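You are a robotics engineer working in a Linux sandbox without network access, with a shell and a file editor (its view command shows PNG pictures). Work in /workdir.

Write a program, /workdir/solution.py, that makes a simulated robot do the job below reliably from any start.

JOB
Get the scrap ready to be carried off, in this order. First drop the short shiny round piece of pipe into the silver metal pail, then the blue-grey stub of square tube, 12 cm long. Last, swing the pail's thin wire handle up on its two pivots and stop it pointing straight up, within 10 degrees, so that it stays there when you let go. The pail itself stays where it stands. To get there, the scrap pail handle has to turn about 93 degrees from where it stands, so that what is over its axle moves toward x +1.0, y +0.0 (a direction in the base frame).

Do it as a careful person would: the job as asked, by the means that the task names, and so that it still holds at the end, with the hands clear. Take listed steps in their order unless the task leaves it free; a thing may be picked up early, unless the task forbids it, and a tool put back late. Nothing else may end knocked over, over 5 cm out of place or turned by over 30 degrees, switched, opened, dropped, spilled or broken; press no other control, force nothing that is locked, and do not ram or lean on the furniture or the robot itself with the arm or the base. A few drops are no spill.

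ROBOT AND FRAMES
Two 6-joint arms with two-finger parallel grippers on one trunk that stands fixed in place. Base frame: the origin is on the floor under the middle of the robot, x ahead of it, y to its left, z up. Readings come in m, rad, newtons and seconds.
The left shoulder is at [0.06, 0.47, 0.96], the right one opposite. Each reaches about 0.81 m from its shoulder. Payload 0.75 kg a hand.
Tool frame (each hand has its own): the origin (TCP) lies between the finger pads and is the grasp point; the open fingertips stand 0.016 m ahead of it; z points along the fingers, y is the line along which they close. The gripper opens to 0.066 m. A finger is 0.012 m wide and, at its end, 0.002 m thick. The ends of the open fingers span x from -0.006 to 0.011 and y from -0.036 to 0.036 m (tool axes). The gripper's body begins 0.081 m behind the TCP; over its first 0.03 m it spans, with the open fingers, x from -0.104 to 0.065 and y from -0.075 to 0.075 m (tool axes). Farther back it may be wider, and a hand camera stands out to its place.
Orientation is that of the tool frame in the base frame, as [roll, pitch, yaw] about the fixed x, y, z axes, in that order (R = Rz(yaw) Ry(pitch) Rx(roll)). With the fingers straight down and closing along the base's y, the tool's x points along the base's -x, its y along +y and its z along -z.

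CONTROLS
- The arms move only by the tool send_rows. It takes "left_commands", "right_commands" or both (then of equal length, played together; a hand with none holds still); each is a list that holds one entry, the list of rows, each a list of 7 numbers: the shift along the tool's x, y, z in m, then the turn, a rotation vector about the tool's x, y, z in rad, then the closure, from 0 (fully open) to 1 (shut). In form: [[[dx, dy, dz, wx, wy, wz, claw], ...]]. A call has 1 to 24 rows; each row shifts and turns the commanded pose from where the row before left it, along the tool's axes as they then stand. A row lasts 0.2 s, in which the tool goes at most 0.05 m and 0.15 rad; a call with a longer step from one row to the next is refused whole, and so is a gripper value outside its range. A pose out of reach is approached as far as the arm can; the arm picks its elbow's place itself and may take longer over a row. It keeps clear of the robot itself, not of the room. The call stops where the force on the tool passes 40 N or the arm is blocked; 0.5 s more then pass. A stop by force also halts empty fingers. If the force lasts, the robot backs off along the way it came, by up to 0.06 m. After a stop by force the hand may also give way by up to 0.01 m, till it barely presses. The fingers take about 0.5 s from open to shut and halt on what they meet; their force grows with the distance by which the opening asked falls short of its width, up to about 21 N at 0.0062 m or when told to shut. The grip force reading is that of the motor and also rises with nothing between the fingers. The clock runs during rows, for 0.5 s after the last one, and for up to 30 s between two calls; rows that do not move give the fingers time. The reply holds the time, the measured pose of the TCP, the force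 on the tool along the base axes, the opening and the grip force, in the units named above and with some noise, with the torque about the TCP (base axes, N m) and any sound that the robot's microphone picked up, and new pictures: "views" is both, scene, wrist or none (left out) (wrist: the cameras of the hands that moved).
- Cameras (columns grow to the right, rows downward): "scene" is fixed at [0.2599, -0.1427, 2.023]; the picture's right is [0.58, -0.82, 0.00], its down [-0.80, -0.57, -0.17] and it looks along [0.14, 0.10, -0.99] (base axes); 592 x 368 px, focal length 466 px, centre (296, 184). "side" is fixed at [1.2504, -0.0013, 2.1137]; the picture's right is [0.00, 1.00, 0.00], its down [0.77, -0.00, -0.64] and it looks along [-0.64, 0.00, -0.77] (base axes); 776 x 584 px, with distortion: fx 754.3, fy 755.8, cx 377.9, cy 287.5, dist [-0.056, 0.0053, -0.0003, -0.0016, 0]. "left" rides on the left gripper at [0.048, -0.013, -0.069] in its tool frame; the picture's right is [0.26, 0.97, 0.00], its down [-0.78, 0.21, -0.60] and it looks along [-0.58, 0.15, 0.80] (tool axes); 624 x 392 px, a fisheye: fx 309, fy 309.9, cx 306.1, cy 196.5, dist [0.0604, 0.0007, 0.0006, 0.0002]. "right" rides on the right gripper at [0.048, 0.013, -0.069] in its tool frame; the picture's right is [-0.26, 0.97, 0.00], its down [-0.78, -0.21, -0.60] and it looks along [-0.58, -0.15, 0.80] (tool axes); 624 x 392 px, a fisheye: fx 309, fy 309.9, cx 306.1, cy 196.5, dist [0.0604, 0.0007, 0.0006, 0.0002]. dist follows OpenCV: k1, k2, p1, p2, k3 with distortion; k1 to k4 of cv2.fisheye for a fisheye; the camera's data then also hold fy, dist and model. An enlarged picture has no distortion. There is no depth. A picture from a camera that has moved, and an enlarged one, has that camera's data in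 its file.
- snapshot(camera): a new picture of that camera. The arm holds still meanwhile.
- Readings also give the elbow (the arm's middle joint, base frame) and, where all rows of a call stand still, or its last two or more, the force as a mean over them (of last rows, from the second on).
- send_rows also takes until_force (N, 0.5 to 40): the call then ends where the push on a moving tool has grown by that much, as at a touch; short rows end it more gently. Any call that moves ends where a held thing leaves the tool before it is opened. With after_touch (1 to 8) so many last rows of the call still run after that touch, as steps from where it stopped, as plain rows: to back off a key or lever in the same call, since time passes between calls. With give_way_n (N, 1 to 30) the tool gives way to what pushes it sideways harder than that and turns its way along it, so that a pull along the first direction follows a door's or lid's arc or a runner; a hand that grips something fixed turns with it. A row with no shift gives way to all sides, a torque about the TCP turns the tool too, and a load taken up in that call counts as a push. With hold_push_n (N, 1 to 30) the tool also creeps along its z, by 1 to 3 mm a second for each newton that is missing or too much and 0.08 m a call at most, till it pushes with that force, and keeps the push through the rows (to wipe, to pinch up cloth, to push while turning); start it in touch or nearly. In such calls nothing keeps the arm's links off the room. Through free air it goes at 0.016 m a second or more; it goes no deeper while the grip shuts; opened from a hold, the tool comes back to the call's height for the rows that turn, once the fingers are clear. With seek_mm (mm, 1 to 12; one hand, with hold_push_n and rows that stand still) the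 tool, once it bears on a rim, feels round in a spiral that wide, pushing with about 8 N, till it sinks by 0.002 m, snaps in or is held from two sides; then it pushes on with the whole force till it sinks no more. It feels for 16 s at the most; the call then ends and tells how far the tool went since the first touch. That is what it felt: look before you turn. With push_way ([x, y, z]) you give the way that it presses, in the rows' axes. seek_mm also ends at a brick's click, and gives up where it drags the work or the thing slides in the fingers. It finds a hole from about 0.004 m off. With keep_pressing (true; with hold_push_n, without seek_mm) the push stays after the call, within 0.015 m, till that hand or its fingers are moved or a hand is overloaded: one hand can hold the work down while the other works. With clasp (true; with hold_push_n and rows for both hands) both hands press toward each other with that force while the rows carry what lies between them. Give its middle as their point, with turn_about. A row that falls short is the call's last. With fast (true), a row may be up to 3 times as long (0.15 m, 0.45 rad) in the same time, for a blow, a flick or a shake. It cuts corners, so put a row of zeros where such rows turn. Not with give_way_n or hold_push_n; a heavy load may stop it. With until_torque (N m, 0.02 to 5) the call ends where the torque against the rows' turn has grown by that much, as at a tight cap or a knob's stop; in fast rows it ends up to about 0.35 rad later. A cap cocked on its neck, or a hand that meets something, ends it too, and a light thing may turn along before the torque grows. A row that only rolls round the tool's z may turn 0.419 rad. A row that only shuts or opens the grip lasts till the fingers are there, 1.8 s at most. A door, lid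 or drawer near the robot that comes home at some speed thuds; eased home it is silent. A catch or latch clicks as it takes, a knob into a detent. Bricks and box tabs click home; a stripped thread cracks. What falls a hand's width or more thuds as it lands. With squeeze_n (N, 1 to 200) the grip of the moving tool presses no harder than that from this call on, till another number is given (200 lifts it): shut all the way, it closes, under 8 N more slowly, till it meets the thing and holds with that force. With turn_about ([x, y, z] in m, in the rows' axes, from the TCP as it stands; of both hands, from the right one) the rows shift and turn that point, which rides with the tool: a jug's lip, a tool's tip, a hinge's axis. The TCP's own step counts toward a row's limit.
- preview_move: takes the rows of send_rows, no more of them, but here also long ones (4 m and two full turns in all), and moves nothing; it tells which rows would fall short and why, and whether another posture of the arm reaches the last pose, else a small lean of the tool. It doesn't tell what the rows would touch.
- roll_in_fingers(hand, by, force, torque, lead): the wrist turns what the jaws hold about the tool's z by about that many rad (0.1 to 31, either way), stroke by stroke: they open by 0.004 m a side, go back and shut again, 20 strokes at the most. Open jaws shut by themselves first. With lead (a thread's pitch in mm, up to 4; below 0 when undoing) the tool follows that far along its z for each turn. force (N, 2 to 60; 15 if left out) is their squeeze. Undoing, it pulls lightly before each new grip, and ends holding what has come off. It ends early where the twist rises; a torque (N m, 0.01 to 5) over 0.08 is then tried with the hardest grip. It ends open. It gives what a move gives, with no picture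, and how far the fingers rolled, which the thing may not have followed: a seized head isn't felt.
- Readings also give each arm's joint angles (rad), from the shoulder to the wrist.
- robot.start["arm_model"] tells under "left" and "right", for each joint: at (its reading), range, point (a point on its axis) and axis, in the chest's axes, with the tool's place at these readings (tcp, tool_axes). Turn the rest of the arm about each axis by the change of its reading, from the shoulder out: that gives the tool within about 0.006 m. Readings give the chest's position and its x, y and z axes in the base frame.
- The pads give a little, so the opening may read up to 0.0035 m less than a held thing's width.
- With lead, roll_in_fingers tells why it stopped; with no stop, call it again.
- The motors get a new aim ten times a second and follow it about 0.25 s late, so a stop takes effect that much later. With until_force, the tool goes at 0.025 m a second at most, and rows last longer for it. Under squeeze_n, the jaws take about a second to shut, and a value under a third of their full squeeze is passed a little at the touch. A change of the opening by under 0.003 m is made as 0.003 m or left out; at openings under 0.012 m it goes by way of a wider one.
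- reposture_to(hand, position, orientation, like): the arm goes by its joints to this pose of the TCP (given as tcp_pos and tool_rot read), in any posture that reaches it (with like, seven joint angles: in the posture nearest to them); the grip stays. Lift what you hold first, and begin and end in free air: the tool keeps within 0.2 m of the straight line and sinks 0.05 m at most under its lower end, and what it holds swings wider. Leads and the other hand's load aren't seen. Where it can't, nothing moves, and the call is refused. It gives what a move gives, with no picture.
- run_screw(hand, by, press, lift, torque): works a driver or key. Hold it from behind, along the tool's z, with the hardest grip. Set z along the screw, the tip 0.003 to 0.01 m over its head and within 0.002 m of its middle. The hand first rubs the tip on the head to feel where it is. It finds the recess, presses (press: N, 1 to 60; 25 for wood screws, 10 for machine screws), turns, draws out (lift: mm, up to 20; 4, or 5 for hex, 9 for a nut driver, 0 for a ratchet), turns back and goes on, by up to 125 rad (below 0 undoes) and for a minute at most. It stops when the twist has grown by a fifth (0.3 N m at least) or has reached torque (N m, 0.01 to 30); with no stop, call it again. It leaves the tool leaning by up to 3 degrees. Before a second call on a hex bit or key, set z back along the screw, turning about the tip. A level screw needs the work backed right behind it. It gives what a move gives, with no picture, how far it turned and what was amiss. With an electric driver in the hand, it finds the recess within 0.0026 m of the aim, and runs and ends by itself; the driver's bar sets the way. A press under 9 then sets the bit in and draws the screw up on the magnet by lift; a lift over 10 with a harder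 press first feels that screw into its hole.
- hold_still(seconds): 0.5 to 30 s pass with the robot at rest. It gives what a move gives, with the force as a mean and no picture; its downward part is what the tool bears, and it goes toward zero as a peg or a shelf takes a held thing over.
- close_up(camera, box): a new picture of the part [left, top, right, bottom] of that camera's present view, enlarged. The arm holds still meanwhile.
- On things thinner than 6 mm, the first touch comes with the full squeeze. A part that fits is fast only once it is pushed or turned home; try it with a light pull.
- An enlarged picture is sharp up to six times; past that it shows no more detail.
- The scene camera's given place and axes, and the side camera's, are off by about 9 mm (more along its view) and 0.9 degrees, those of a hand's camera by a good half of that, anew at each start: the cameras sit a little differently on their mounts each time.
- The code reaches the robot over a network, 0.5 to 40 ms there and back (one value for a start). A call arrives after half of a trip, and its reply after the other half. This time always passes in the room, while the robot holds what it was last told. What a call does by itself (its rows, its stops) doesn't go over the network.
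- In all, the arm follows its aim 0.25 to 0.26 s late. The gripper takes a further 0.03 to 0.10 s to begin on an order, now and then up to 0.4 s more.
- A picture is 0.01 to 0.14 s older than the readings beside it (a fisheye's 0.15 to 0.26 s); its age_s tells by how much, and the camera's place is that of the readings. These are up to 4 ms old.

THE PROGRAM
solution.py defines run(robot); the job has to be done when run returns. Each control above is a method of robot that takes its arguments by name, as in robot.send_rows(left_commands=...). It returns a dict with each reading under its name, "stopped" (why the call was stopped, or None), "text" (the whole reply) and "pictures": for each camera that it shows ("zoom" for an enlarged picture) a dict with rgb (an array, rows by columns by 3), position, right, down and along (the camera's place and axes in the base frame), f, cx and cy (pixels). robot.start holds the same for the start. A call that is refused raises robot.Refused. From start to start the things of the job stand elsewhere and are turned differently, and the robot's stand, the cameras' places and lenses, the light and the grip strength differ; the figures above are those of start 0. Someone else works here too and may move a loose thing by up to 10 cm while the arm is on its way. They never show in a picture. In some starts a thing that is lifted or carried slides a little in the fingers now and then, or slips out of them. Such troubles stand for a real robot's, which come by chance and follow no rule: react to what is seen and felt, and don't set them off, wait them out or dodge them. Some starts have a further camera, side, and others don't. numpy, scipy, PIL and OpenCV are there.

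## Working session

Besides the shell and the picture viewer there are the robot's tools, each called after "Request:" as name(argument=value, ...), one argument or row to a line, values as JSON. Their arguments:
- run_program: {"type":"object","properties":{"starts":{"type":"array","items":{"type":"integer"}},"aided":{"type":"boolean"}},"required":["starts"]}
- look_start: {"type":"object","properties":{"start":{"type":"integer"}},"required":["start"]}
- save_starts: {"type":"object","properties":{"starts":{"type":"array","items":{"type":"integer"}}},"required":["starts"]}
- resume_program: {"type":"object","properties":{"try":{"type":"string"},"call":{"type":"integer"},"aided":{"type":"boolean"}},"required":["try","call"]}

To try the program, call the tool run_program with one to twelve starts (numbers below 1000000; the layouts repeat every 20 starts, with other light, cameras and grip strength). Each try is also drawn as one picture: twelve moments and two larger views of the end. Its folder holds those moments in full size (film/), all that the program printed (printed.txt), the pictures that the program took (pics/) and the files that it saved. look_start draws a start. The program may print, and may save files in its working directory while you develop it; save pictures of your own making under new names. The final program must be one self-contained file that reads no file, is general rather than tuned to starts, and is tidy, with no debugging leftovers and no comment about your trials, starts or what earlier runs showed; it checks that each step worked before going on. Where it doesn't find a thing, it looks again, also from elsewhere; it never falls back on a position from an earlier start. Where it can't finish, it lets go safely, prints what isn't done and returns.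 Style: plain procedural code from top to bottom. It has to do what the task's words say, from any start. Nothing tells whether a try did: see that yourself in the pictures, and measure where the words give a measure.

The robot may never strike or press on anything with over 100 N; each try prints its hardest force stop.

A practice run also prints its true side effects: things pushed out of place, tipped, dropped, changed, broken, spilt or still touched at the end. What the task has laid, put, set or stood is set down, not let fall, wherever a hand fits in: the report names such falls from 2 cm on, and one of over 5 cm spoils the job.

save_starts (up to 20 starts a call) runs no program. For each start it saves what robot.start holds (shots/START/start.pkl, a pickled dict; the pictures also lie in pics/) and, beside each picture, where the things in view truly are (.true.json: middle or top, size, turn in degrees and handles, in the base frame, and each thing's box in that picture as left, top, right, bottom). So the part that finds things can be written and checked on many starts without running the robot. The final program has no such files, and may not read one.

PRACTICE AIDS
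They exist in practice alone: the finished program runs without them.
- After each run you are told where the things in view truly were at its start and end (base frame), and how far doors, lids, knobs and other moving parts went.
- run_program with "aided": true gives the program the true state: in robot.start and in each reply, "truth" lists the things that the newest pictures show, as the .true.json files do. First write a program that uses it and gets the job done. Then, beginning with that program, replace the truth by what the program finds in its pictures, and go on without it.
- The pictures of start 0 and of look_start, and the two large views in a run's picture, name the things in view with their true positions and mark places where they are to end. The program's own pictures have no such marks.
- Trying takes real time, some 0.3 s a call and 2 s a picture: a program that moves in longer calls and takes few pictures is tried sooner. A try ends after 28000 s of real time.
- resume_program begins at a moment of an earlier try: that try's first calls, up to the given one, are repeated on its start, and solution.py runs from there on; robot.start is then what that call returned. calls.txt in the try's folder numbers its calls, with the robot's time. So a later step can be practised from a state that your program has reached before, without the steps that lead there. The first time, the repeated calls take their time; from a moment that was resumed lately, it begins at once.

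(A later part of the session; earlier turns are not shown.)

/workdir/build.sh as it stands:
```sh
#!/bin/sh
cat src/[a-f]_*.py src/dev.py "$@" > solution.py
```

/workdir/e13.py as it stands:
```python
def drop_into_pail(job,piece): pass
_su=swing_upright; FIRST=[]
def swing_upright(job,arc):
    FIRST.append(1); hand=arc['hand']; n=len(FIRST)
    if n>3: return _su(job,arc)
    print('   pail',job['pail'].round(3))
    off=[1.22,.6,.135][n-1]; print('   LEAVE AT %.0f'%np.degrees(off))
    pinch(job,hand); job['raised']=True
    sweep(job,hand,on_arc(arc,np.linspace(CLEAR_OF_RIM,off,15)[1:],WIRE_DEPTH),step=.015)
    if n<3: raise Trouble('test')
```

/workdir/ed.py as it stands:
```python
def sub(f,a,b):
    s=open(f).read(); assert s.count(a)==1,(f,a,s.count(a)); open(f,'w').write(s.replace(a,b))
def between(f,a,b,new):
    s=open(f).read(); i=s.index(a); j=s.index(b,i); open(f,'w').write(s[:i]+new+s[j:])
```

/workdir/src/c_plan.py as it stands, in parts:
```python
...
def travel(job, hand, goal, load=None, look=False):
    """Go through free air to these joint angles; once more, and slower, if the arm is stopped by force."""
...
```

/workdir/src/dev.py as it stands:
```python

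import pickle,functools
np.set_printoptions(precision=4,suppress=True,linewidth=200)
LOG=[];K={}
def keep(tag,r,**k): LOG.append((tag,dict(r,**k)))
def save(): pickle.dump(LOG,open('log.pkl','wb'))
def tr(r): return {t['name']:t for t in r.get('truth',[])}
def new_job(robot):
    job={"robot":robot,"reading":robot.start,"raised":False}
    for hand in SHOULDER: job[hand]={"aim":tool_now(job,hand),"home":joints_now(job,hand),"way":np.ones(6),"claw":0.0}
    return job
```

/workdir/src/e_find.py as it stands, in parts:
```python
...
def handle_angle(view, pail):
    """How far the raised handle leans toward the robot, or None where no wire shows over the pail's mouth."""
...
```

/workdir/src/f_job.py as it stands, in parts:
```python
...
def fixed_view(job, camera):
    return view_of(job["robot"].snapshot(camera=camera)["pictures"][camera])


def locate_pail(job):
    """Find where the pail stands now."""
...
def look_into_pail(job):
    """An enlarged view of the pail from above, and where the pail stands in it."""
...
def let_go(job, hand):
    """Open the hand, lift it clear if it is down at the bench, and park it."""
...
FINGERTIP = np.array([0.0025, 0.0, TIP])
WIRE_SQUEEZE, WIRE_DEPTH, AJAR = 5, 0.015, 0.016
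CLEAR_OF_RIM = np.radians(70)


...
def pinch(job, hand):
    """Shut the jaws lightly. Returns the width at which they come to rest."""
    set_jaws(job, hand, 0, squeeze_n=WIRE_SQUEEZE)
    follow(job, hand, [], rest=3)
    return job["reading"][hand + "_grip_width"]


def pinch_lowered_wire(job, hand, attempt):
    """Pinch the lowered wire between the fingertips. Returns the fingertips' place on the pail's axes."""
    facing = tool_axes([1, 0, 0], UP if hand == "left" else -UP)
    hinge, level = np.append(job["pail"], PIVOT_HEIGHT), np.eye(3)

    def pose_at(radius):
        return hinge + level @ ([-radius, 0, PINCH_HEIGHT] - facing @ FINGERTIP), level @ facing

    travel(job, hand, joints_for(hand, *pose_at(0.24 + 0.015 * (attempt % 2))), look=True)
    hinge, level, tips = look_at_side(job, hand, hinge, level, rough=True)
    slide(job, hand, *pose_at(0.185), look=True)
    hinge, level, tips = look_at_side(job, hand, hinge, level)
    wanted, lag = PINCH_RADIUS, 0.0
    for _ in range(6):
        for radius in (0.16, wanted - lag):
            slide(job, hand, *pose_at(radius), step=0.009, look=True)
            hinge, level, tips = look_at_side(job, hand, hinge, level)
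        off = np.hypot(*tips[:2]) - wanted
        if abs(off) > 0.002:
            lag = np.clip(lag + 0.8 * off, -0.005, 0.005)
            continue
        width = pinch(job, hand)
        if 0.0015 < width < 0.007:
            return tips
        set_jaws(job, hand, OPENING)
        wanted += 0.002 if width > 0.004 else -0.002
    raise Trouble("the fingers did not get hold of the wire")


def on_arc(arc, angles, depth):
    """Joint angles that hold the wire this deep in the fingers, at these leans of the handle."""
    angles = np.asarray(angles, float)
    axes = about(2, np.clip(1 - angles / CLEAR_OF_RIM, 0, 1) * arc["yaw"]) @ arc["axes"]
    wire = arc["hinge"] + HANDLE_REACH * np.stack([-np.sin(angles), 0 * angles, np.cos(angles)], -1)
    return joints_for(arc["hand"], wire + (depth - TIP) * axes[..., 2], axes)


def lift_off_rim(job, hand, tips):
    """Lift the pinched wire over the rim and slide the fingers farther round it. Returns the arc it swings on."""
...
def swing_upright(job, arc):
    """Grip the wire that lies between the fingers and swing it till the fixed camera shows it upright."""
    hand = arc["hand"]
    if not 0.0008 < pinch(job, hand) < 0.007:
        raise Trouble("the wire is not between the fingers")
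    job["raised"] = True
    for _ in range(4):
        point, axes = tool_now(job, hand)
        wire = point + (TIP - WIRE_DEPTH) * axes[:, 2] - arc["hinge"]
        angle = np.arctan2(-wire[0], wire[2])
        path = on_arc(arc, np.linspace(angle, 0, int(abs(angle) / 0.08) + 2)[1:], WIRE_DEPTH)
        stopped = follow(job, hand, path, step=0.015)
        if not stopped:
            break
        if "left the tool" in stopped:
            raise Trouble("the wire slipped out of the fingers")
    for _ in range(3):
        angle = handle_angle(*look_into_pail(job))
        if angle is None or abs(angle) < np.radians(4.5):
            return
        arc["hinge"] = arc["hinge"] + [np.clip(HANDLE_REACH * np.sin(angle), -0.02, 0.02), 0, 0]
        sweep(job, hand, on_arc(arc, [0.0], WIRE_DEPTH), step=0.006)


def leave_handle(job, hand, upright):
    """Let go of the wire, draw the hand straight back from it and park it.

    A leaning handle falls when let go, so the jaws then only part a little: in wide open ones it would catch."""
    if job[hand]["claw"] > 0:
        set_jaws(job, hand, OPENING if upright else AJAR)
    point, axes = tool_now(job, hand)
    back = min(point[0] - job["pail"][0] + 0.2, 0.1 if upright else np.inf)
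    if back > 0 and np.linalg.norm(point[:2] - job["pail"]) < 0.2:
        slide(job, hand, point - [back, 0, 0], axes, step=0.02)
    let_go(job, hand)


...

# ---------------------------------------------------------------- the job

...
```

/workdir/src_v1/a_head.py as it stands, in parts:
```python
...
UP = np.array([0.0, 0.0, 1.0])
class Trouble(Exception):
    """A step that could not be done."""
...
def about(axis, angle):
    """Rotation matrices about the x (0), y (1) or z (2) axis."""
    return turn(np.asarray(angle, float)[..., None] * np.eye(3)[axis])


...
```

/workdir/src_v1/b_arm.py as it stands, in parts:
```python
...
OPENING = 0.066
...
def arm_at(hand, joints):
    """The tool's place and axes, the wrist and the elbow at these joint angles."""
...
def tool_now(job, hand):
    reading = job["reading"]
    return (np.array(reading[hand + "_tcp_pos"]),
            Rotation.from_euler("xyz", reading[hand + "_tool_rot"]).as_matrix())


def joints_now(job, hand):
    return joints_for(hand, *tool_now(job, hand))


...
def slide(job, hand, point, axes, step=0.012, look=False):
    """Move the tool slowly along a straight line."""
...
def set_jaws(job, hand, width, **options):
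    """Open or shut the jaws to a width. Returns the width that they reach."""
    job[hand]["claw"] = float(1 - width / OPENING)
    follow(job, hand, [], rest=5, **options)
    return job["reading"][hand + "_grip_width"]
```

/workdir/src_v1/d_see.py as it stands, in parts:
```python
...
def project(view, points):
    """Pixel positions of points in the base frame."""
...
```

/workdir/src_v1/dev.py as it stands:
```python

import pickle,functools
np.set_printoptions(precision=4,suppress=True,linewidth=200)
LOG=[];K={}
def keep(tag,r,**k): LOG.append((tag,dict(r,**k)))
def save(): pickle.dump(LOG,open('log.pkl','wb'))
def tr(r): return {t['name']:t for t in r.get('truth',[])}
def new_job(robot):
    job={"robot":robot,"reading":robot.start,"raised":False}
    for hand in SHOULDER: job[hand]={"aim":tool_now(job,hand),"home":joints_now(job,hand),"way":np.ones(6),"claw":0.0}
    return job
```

```bash
cd /workdir && head -24 runs/020_start31/calls.txt | tr '\n' ';'; cat > e14.py <<'EOF'
def run(robot):
    job=new_job(robot); hand='right'; job[hand]['claw']=1.0
    side=None; ims=[]
    def shot():
        nonlocal side
        if side is None: side=fixed_view(job,'side')
        p=tool_now(job,hand)[0]; c=project(side,p[None])[0]
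        r=robot.close_up(camera='side',box=[int(c[0]-50),int(c[1]-45),int(c[0]+50),int(c[1]+35)])
        w=robot.snapshot(camera=hand)['pictures'][hand]['rgb']
        ims.append(np.vstack([cv2.resize(r['pictures']['zoom']['rgb'],(380,304)),cv2.resize(w,(380,240))]))
        print(p.round(3),job['reading'][hand+'_grip_width'],job['reading'][hand+'_wrist_force'])
    shot(); set_jaws(job,hand,AJAR); shot()
    point,axes=tool_now(job,hand)
    for d in(.02,.05):
        slide(job,hand,point-[d,0,0],axes); shot()
    cv2.imwrite('hook.png',np.hstack(ims)[...,::-1])
EOF
./build.sh e14.py
```

```text
1 0.2 s snapshot;2 0.5 s snapshot;3 6.1 s send_rows;4 7.1 s send_rows;5 11.6 s send_rows;6 13.9 s send_rows;7 15.8 s send_rows;8 21.7 s send_rows;9 22.8 s send_rows;10 24.9 s send_rows;11 26.6 s send_rows;12 28.1 s send_rows;13 30.4 s send_rows;14 31.5 s send_rows;15 34.9 s send_rows;16 37.4 s send_rows;17 39.3 s send_rows;18 41.1 s send_rows;19 46.6 s send_rows;20 47.3 s send_rows;21 47.3 s close_up;22 53.0 s send_rows;23 54.4 s send_rows;24 59.1 s send_rows;
```

Request:
resume_program(
  try="020_start31",
  call=15,
)

```text
start 31: the program ran to its end; ended at 40 s after 12 calls; force stops 0; side effects: scrap pail/bail is still touched; picture: runs/021_start31/film.png
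truly, at the start (base frame, m): pipe offcut middle [0.403, 0.148, 0.821], turned -132.0 degrees; scrap pail middle [0.52, -0.05, 0.93], turned -90.0 degrees; marked tube stub middle [0.38, -0.29, 0.812], turned -90.0 degrees; scrap pail handle middle [0.427, -0.05, 1.035], turned to 93.0 degrees (shut 93.0, open -93.0); lid middle [0.45, 0.57, 0.919], turned -90.0 degrees; paint brush middle [0.32, 0.55, 0.808], turned -88.0 degrees; primer tin middle [0.45, 0.57, 0.858], turned -90.0 degrees; rag middle [0.442, 0.356, 0.804], its own corners [[0.317, 0.447, 0.802], [0.353, 0.231, 0.804], [0.568, 0.269, 0.803], [0.534, 0.479, 0.803]], 100% lying open
truly, at the end (base frame, m): pipe offcut middle [0.403, 0.148, 0.821], turned -132.0 degrees; scrap pail middle [0.479, -0.053, 0.93], turned -91.0 degrees; marked tube stub middle [0.38, -0.29, 0.812], turned -90.0 degrees; scrap pail handle middle [0.39, -0.052, 1.065], turned to 74.3 degrees (shut 93.0, open -93.0); lid middle [0.45, 0.57, 0.919], turned -90.0 degrees; paint brush middle [0.32, 0.55, 0.808], turned -88.0 degrees; primer tin middle [0.45, 0.57, 0.858], turned -90.0 degrees; rag middle [0.442, 0.356, 0.804], its own corners [[0.317, 0.447, 0.802], [0.353, 0.231, 0.804], [0.568, 0.269, 0.803], [0.534, 0.479, 0.803]], 100% lying open
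truly, parts that move: scrap pail handle turns from 93 (shut) to -93 (open) degrees: 93 at the start, 70.9 to 93 on the way, 74.3 at the end
[ 0.383 -0.054  1.082] 0.0017 [-5.5, -10.4, 0.0]
[ 0.383 -0.054  1.082] 0.016 [0.0, -3.2, -0.6]
[ 0.367 -0.057  1.082] 0.016 [8.5, 17.2, -3.0]
[ 0.337 -0.056  1.081] 0.016 [7.8, 18.6, -4.0]
```

```bash
cd /workdir && cp runs/021_start31/hook.png v/m0.png
```

```text
(no output)
```

View /workdir/v/m0.png

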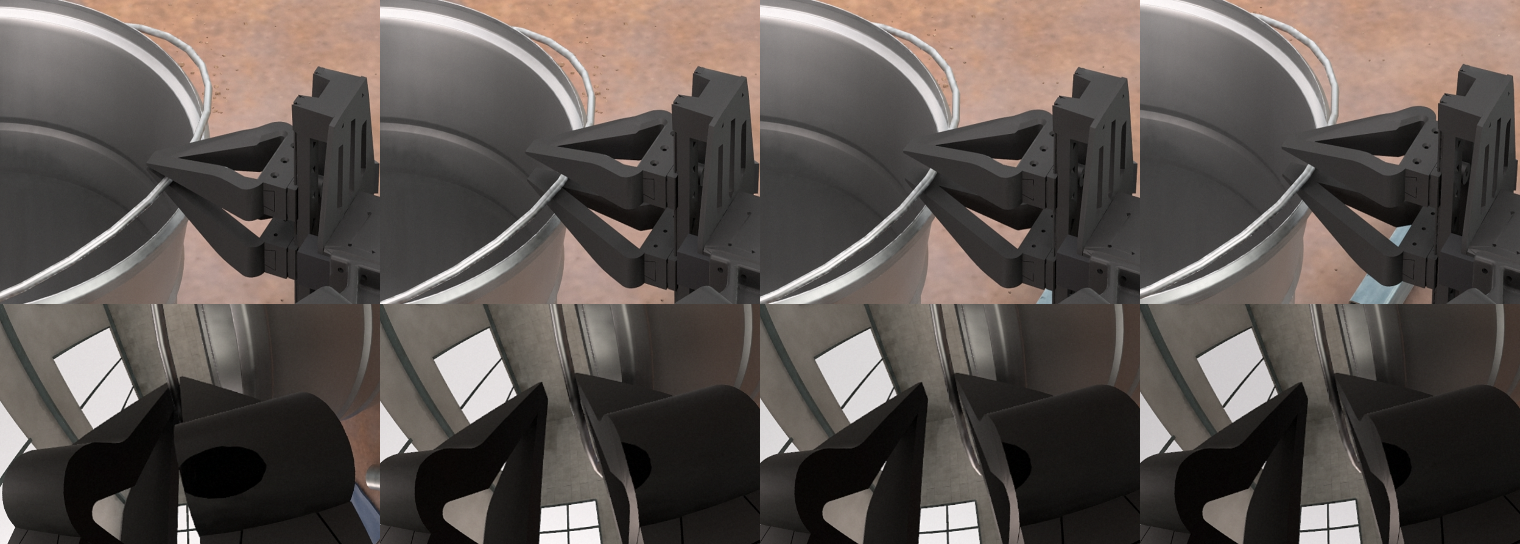

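```bash
cd /workdir && cat > e14.py <<'EOF'
def run(robot):
    job=new_job(robot); hand='right'; job[hand]['claw']=1.0
    set_jaws(job,hand,AJAR)
    point,axes=tool_now(job,hand)
    tipped=about(1,np.radians(40))@axes
    slide(job,hand,point+.008*UP,tipped)
    slide(job,hand,point+.008*UP-.05*tipped[:,2],tipped)
    print(job['reading'][hand+'_wrist_force'],joints_now(job,hand))
EOF
./build.sh e14.py; python3 - <<'EOF'
import glob,cv2,numpy as np,re
d='runs/020_start35'; T={int(l.split()[0]):float(l.split()[1]) for l in open(d+'/calls.txt') if l[0].isdigit()}
F=sorted(glob.glob(d+'/pics/*left.png')); n=lambda f:int(f.split('/')[-1][:3])
pick=[[f for f in F if T.get(n(f),0)<t][-1] for t in(20,109,121)]
print([(n(f),T[n(f)]) for f in pick])
cv2.imwrite('v/m0.png',np.hstack([cv2.resize(cv2.imread(f)[40:300,150:450],None,fx=1.6,fy=1.6) for f in pick]))
EOF
```

```text
Traceback (most recent call last):
  File "<stdin>", line 5, in <module>
KeyError: 136
```

Request:
resume_program(
  try="020_start31",
  call=15,
)

```text
start 31: the program ran to its end; ended at 42 s after 3 calls; force stops 0; side effects: none; picture: runs/022_start31/film.png
truly, at the start (base frame, m): pipe offcut middle [0.403, 0.148, 0.821], turned -132.0 degrees; scrap pail middle [0.52, -0.05, 0.93], turned -90.0 degrees; marked tube stub middle [0.38, -0.29, 0.812], turned -90.0 degrees; scrap pail handle middle [0.427, -0.05, 1.035], turned to 93.0 degrees (shut 93.0, open -93.0); lid middle [0.45, 0.57, 0.919], turned -90.0 degrees; paint brush middle [0.32, 0.55, 0.808], turned -88.0 degrees; primer tin middle [0.45, 0.57, 0.858], turned -90.0 degrees; rag middle [0.442, 0.356, 0.804], its own corners [[0.317, 0.447, 0.802], [0.353, 0.231, 0.804], [0.568, 0.269, 0.803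], [0.534, 0.479, 0.803]], 100% lying open
truly, at the end (base frame, m): pipe offcut middle [0.403, 0.148, 0.821], turned -132.0 degrees; scrap pail middle [0.52, -0.05, 0.93], turned -90.0 degrees; marked tube stub middle [0.38, -0.29, 0.812], turned -90.0 degrees; scrap pail handle middle [0.427, -0.05, 1.035], turned to 93.0 degrees (shut 93.0, open -93.0); lid middle [0.45, 0.57, 0.919], turned -90.0 degrees; paint brush middle [0.32, 0.55, 0.808], turned -88.0 degrees; primer tin middle [0.45, 0.57, 0.858], turned -90.0 degrees; rag middle [0.442, 0.356, 0.804], its own corners [[0.317, 0.447, 0.802], [0.353, 0.231, 0.804], [0.568, 0.269, 0.803], [0.534, 0.479, 0.803]], 100% lying open
truly, parts that move: scrap pail handle turns from 93 (shut) to -93 (open) degrees: 93 at the start, 71.1 to 93 on the way, 93 at the end
[1.4, -1.0, -9.2] [ 1.2445  0.2735  1.1983 -0.7729  1.3976 -0.3109]
```

View /workdir/v/m0.png

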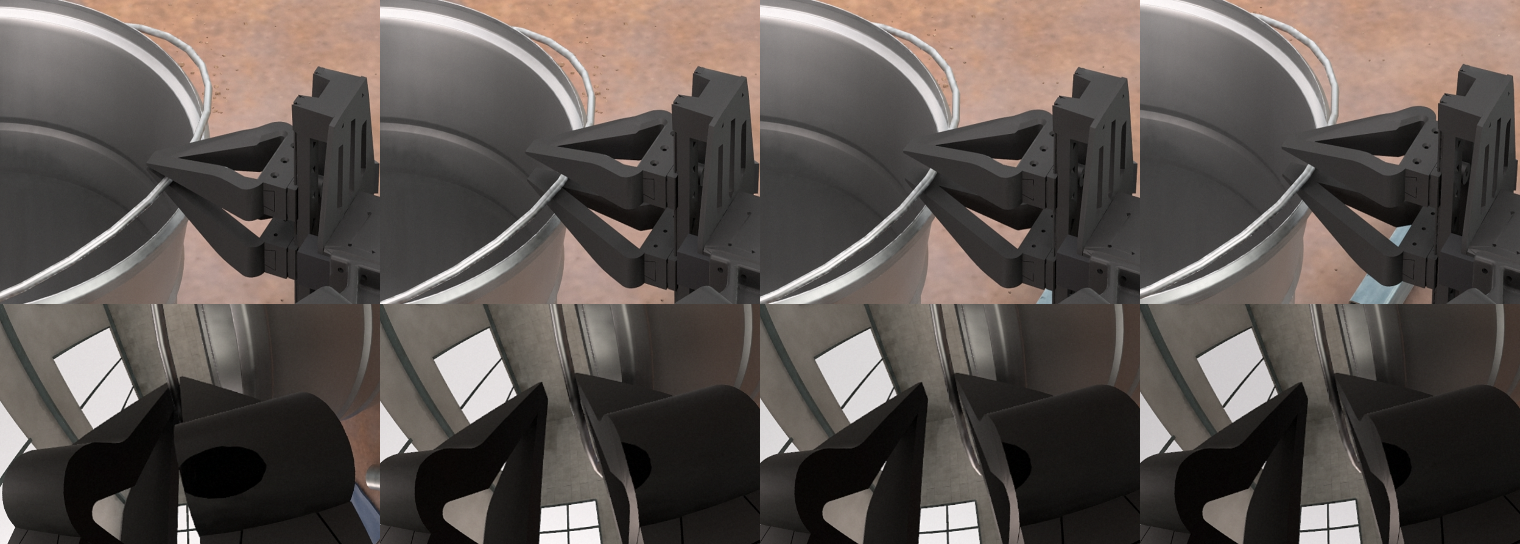

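```bash
cd /workdir && python3 - <<'EOF'
import glob,cv2,numpy as np,json
d='runs/020_start35'
F=sorted(glob.glob(d+'/pics/*left.png'))
print([(f.split('/')[-1][:3],round(json.load(open(f[:-3]+'json'))['position'][0],3)) for f in F])
pick=[F[4],F[12],F[14]]
cv2.imwrite('v/m0.png',np.hstack([cv2.resize(cv2.imread(f)[20:280,170:470],None,fx=1.6,fy=1.6) for f in pick]))
EOF
```

```text
[('000', 0.254), ('005', 0.16), ('006', 0.188), ('007', 0.216), ('009', 0.234), ('030', 0.114), ('031', 0.158), ('033', 0.185), ('034', 0.203), ('056', 0.04), ('057', 0.072), ('059', 0.099), ('060', 0.117), ('065', 0.098), ('066', 0.114), ('086', -0.04), ('087', 0.005), ('088', 0.034), ('089', 0.053), ('095', 0.033), ('096', 0.049), ('101', 0.032), ('102', 0.047), ('121', -0.022), ('122', 0.013), ('123', 0.038), ('124', 0.058), ('129', 0.039), ('130', 0.054), ('135', 0.037), ('136', 0.053)]
```

View /workdir/v/m0.png

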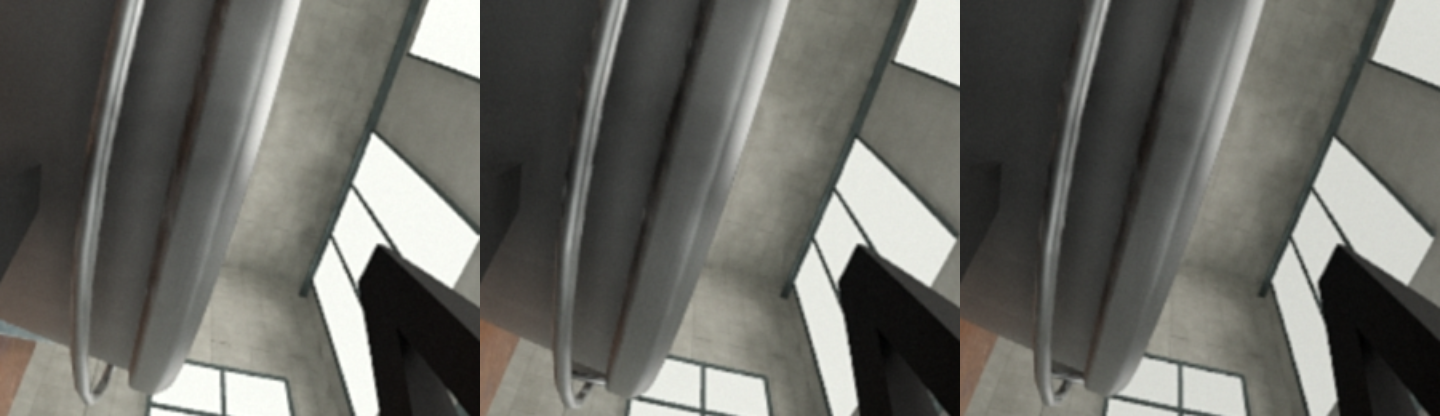

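```bash
cd /workdir && grep -h "shut 0.00[3-5]" runs/01[3489]*/printed.txt | awk '{print $3}' | sort | uniq -c | tr '\n' ' '; python3 - <<'EOF'
from ed import *
between('src/f_job.py','def leave_handle','# ---------------------------------------------------------------- the job','''def leave_handle(job, hand, standing):
    """Let go of the wire, draw the hand back along its fingers and park it."""
    point, axes = tool_now(job, hand)
    if standing:
        set_jaws(job, hand, OPENING)
    elif job[hand]["claw"] > 0:
        # A wire that leans on a level finger clings to it and would drag the pail; off a sloping one it slides.
        set_jaws(job, hand, AJAR)
        point, axes = point + 0.008 * UP, about(1, 0.7) @ axes
        slide(job, hand, point, axes)
    if np.linalg.norm(point[:2] - job["pail"]) < 0.2:
        slide(job, hand, point - (0.1 if standing else 0.05) * axes[:, 2], axes, step=0.02)
    let_go(job, hand)


def raise_handle(job):
    arc, angle, reason = None, None, "it does not stay upright"
    locate_pail(job)
    hand = "left" if job["pail"][1] > 0.025 else "right"
    for attempt in range(5):
        standing = job["raised"] = arc is not None and angle is not None
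        try:
            if standing:
                travel(job, hand, on_arc(arc, angle, -0.07))
                slide(job, hand, *arm_at(hand, on_arc(arc, angle, WIRE_DEPTH))[:2])
            else:
                arc = lift_off_rim(job, hand, pinch_lowered_wire(job, hand, attempt))
            swing_upright(job, arc)
            standing = True
        except Trouble as trouble:
            reason = str(trouble)
            print("handle: " + reason)
        leave_handle(job, hand, standing)
        angle = handle_angle(*look_into_pail(job))
        if angle is not None and abs(angle) < np.radians(7):
            return
    raise Trouble(reason)


''')
sub('src/f_job.py','if 0.0015 < width < 0.007:','if 0.002 < width < WIRE_MOST:')
sub('src/f_job.py','< pinch(job, hand) < 0.007:','< pinch(job, hand) < WIRE_MOST:')
sub('src/f_job.py','wanted += 0.002 if width > 0.004 else -0.002','wanted += 0.002 if width >= WIRE_MOST else -0.002')
sub('src/f_job.py','WIRE_SQUEEZE, WIRE_DEPTH, AJAR = 5, 0.015, 0.016','WIRE_SQUEEZE, WIRE_DEPTH, AJAR = 5, 0.015, 0.016\n# Jaws that stay wider than this hold the rim, not the wire.\nWIRE_MOST = 0.0046')
EOF
sed -i 's/off=\[1.22,.6,.135\]\[n-1\]/off=[1.22,.9,.135][n-1]/' e13.py; ./build.sh trace.py e13.py; python3 -c "import solution"
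```

```text
      3 0.0038       8 0.0039       6 0.0040       6 0.0041       4 0.0042       1 0.0051       1 0.0055 
```

Request:
run_program(
  starts=[33,35],
)

```text
start 33: the program ran to its end; ended at 165 s after 67 calls; force stops 0; side effects: none; picture: runs/023_start33/film.png
truly, at the start (base frame, m): pipe offcut middle [0.377, 0.124, 0.821], turned 4.0 degrees; scrap pail middle [0.57, -0.05, 0.93], turned -90.0 degrees; marked tube stub middle [0.43, -0.29, 0.812], turned -90.0 degrees; scrap pail handle middle [0.477, -0.05, 1.035], turned to 93.0 degrees (shut 93.0, open -93.0); lid middle [0.5, 0.57, 0.919], turned -90.0 degrees; paint brush middle [0.37, 0.55, 0.808], turned -88.0 degrees; primer tin middle [0.5, 0.57, 0.858], turned -90.0 degrees; rag middle [0.492, 0.356, 0.804], its own corners [[0.367, 0.447, 0.802], [0.403, 0.231, 0.804], [0.618, 0.269, 0.803], [0.584, 0.479, 0.803]], 100% lying open
truly, at the end (base frame, m): pipe offcut middle [0.377, 0.124, 0.821], turned 4.0 degrees; scrap pail middle [0.567, -0.051, 0.93], turned -90.0 degrees; marked tube stub middle [0.43, -0.29, 0.812], turned -90.0 degrees; scrap pail handle middle [0.567, -0.051, 1.133], turned to 0.4 degrees (shut 93.0, open -93.0); lid middle [0.5, 0.57, 0.919], turned -90.0 degrees; paint brush middle [0.37, 0.55, 0.808], turned -88.0 degrees; primer tin middle [0.5, 0.57, 0.858], turned -90.0 degrees; rag middle [0.492, 0.356, 0.804], its own corners [[0.367, 0.447, 0.802], [0.403, 0.231, 0.804], [0.618, 0.269, 0.803], [0.584, 0.479, 0.803]], 100% lying open
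truly, parts that move: scrap pail handle turns from 93 (shut) to -93 (open) degrees: 93 at the start, 0.4 to 93 on the way, 0.4 at the end
done: drop the pipe into the pail
done: drop the tube stub into the pail
    right shut 0.0039 t 21 F [-3.7, -8.9, 1.8]
    pinched at 140.6
    yaw 15
   pail [ 0.564 -0.047]
   LEAVE AT 70
    right shut 0.0028 t 30 F [-7.0, -12.6, -0.8]
handle: test
    angle None 0.09
    right shut 0.0039 t 68 F [-4.2, -10.5, 2.5]
    pinched at 139.5
    yaw 15
   pail [ 0.564 -0.047]
   LEAVE AT 52
    right shut 0.0025 t 77 F [-4.3, -7.9, 1.6]
handle: test
    angle None 0.09
    right shut 0.0039 t 116 F [-5.1, -11.3, 2.6]
    pinched at 140.6
    yaw 15
   pail [ 0.564 -0.051]
   LEAVE AT 8
    right shut 0.0023 t 124 F [-4.3, -10.0, -0.5]
    angle 10.0 0.87
    right shut 0.0044 t 153 F [-3.5, -2.8, 1.2]
    angle 2.0 0.79
    angle 1.2 0.59
done: stand the handle upright
    Fmax 22

start 35: the program ran to its end; ended at 162 s after 67 calls; force stops 0; side effects: none; picture: runs/023_start35/film.png
truly, at the start (base frame, m): pipe offcut middle [0.346, 0.294, 0.821], turned -13.0 degrees; scrap pail middle [0.47, 0.1, 0.93], turned -90.0 degrees; marked tube stub middle [0.33, -0.14, 0.812], turned -90.0 degrees; scrap pail handle middle [0.377, 0.1, 1.035], turned to 93.0 degrees (shut 93.0, open -93.0); lid middle [0.4, 0.72, 0.919], turned -90.0 degrees; rag middle [0.392, 0.506, 0.804], its own corners [[0.267, 0.597, 0.802], [0.303, 0.381, 0.804], [0.518, 0.419, 0.803], [0.484, 0.629, 0.803]], 100% lying open; primer tin middle [0.4, 0.72, 0.858], turned -90.0 degrees; paint brush middle [0.27, 0.7, 0.808], turned -88.0 degrees; flat tube offcut middle [0.543, -0.546, 0.805], turned -155.0 degrees
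truly, at the end (base frame, m): pipe offcut middle [0.346, 0.294, 0.821], turned -13.0 degrees; scrap pail middle [0.466, 0.1, 0.93], turned -92.0 degrees; marked tube stub middle [0.33, -0.14, 0.812], turned -90.0 degrees; scrap pail handle middle [0.464, 0.1, 1.133], turned to 1.3 degrees (shut 93.0, open -93.0); lid middle [0.4, 0.72, 0.919], turned -90.0 degrees; rag middle [0.392, 0.506, 0.804], its own corners [[0.267, 0.597, 0.802], [0.303, 0.381, 0.804], [0.518, 0.419, 0.803], [0.484, 0.629, 0.803]], 100% lying open; primer tin middle [0.4, 0.72, 0.858], turned -90.0 degrees; paint brush middle [0.27, 0.7, 0.808], turned -88.0 degrees; flat tube offcut middle [0.543, -0.546, 0.805], turned -155.0 degrees
truly, parts that move: scrap pail handle turns from 93 (shut) to -93 (open) degrees: 93 at the start, 1.3 to 93 on the way, 1.3 at the end
done: drop the pipe into the pail
done: drop the tube stub into the pail
    left shut 0.0040 t 20 F [-1.4, 5.7, 1.7]
    pinched at 139.2
    yaw -0
   pail [0.484 0.103]
   LEAVE AT 70
    left shut 0.0029 t 28 F [0.1, 1.1, 0.1]
handle: test
    angle None 0.05
    left shut 0.0042 t 66 F [-1.5, 6.2, 0.4]
    pinched at 141.2
    yaw -0
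   pail [0.485 0.104]
   LEAVE AT 52
    left shut 0.0019 t 75 F [-3.0, 15.1, 0.6]
handle: test
    angle None 0.05
    left shut 0.0042 t 112 F [-2.2, 5.7, 2.0]
    pinched at 141.6
    yaw -0
   pail [0.482 0.103]
   LEAVE AT 8
    left shut 0.0023 t 121 F [-1.5, 10.0, 0.1]
    angle 7.2 0.88
    left shut 0.0038 t 150 F [-4.0, 7.7, -0.1]
    angle 2.0 0.77
    angle 1.2 0.88
done: stand the handle upright
    Fmax 20
```

```bash
cd /workdir && ls && cat build.sh && wc -l src/*.py && cat src/a_head.py src/b_arm.py
```

```text
build.sh
cal_finger.py
cal_finger2.py
data.py
devlib.py
e1.py
e10.py
e11.py
e12.py
e13.py
e14.py
e2.py
e3.py
e4.py
e5.py
e6.py
e7.py
e8.py
e9.py
ed.py
finger0.npy
floors.pkl
iso.pkl
lib0.py
mc.pkl
mont.py
paildata.py
pfit.pkl
pics
pv.pkl
pv.py
runs
shots
show.py
solution.py
src
src_v1
start0
summ.py
t_close.py
t_col.py
t_f0.py
t_f1.py
t_f2.py
t_h1.py
t_iso.py
t_mc.py
t_mv.py
t_o0.py
t_p0.py
t_p1.py
t_p2.py
t_p3.py
t_p4.py
t_p5.py
t_p6.py
t_plan.py
t_scene.py
t_vis.py
t_wrist.py
t_z0.py
t_z1.py
trace.py
v
#!/bin/sh
cat src/[a-f]_*.py src/dev.py "$@" > solution.py
   34 src/a_head.py
  111 src/b_arm.py
  197 src/c_plan.py
  122 src/d_see.py
   11 src/dev.py
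  186 src/e_find.py
  345 src/f_job.py
 1006 total
import cv2
import numpy as np
from scipy.spatial import ConvexHull
from scipy.spatial.transform import Rotation

UP = np.array([0.0, 0.0, 1.0])


class Trouble(Exception):
    """A step that could not be done."""


def unit(v):
    v = np.asarray(v, float)
    return v / np.maximum(np.linalg.norm(v, axis=-1, keepdims=True), 1e-12)


def turn(vector):
    """Rotation matrices for rotation vectors."""
    vector = np.asarray(vector, float)
    return Rotation.from_rotvec(vector.reshape(-1, 3)).as_matrix().reshape(vector.shape + (3,))


def about(axis, angle):
    """Rotation matrices about the x (0), y (1) or z (2) axis."""
    return turn(np.asarray(angle, float)[..., None] * np.eye(3)[axis])


def tool_axes(fingers, closing):
    """The tool's orientation from the way its fingers point and the line along which they close."""
    z = unit(fingers)
    y = unit(closing - z * np.sum(z * closing, -1, keepdims=True))
    return np.stack([np.cross(y, z), y, z], -1)

# ---------------------------------------------------------------- the arms

SHOULDER = {"left": np.array([0.06, 0.47, 0.96]), "right": np.array([0.06, -0.47, 0.96])}
UPPER_ARM, UPPER_ARM_BEND, FOREARM, HAND = 0.3059, 0.1961, 0.300, 0.200
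JOINT_LOW = np.array([-2.9, -1.7, 0.40, -2.9, 0.15, -2.9])
JOINT_HIGH = np.array([2.9, 1.19, 2.95, 2.9, 2.12, 2.9])
TIP = 0.016
OPENING = 0.066


def joints_for(hand, point, axes):
    """Joint angles for tool poses, elbow up; NaN where a pose is out of reach."""
    wrist = point - HAND * axes[..., 2] - SHOULDER[hand]
    far = np.linalg.norm(wrist, axis=-1)
    lean = np.arccos(wrist[..., 2] / far)
    with np.errstate(invalid="ignore"):
        upper = lean - np.arccos((UPPER_ARM**2 + far**2 - FOREARM**2) / (2 * UPPER_ARM * far))
        fore = lean + np.arccos((FOREARM**2 + far**2 - UPPER_ARM**2) / (2 * FOREARM * far))
    waist = np.arctan2(wrist[..., 1], wrist[..., 0])
    rest = np.swapaxes(about(2, waist) @ about(1, np.nan_to_num(fore)), -1, -2) @ axes
    shoulder = upper - UPPER_ARM_BEND
    return np.stack([waist, shoulder, fore - shoulder,
                     np.arctan2(rest[..., 1, 2], rest[..., 0, 2]),
                     np.arccos(np.clip(rest[..., 2, 2], -1, 1)),
                     np.arctan2(rest[..., 2, 1], -rest[..., 2, 0])], -1)


def within_range(joints):
    return np.all((joints > JOINT_LOW) & (joints < JOINT_HIGH), -1)


def arm_at(hand, joints):
    """The tool's place and axes, the wrist and the elbow at these joint angles."""
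    waist = about(2, joints[..., 0])
    elbow = SHOULDER[hand] + UPPER_ARM * (waist @ about(1, joints[..., 1] + UPPER_ARM_BEND))[..., 2]
    fore = waist @ about(1, joints[..., 1] + joints[..., 2])
    wrist = elbow + FOREARM * fore[..., 2]
    axes = fore @ about(2, joints[..., 3]) @ about(1, joints[..., 4]) @ about(2, joints[..., 5])
    return wrist + HAND * axes[..., 2], axes, wrist, elbow


def tool_now(job, hand):
    reading = job["reading"]
    return (np.array(reading[hand + "_tcp_pos"]),
            Rotation.from_euler("xyz", reading[hand + "_tool_rot"]).as_matrix())


def joints_now(job, hand):
    return joints_for(hand, *tool_now(job, hand))


def friction_lead(hand, joints, way):
    """How far each joint's aim has to lie off its goal, for joints that move the given way."""
    reach = np.linalg.norm((arm_at(hand, joints)[2] - SHOULDER[hand])[:2])
    rising = np.array([0.003, -0.003, 0.012, 0.003, 0.003, 0.003])
    falling = np.array([-0.002, -0.09 * reach, -0.003, -0.003, -0.003, -0.003])
    return np.where(way > 0, rising, falling)


def follow(job, hand, path, step=0.03, rest=0, look=False, **options):
    """Move through joint angles, leading the joints' friction. Returns why it stopped, or None."""
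    arm = job[hand]
    point, axes = arm["aim"]
    reached = joints_now(job, hand)
    rows = []
    for joints in path:
        moves = np.abs(joints - reached) > 0.003
        arm["way"] = np.where(moves, np.sign(joints - reached), arm["way"])
        reached = np.where(moves, joints, reached)
        goal, goal_axes = arm_at(hand, joints + friction_lead(hand, joints, arm["way"]))[:2]
        twist = Rotation.from_matrix(axes.T @ goal_axes).as_rotvec()
        parts = int(max(np.linalg.norm(goal - point) / step, np.linalg.norm(twist) / 0.14)) + 1
        for part in range(parts):
            shift = (axes @ turn(twist * part / parts)).T @ (goal - point) / parts
            rows.append([*shift.tolist(), *(twist / parts).tolist(), arm["claw"]])
        point, axes = goal, goal_axes
    rows += [[0.0] * 6 + [arm["claw"]]] * (rest + look)
    for first in range(0, len(rows), 24):
        if look and first + 24 >= len(rows):
            options["views"] = "wrist"
        job["reading"] = job["robot"].send_rows(**{hand + "_commands": [rows[first:first + 24]]}, **options)
        if job["reading"]["stopped"]:
            arm["aim"] = tool_now(job, hand)
            return job["reading"]["stopped"]
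    arm["aim"] = point, axes
    return None


def sweep(job, hand, path, step=0.012, look=False):
    """Move slowly through joint angles close to things."""
    if not within_range(path).all():
        raise Trouble("the way is out of the %s arm's reach" % hand)
    stopped = follow(job, hand, path, step, look=look)
    if stopped:
        raise Trouble("the %s arm stopped: %s" % (hand, stopped))


def slide(job, hand, point, axes, step=0.012, look=False):
    """Move the tool slowly along a straight line."""
    start, start_axes = tool_now(job, hand)
    twist = Rotation.from_matrix(start_axes.T @ axes).as_rotvec()
    count = int(max(np.linalg.norm(point - start) / (0.7 * step), np.linalg.norm(twist) / 0.1)) + 1
    share = np.arange(1, count + 1)[:, None] / count
    sweep(job, hand, joints_for(hand, start + share * (point - start), start_axes @ turn(share * twist)), step, look)


def set_jaws(job, hand, width, **options):
    """Open or shut the jaws to a width. Returns the width that they reach."""
    job[hand]["claw"] = float(1 - width / OPENING)
    follow(job, hand, [], rest=5, **options)
    return job["reading"][hand + "_grip_width"]
```

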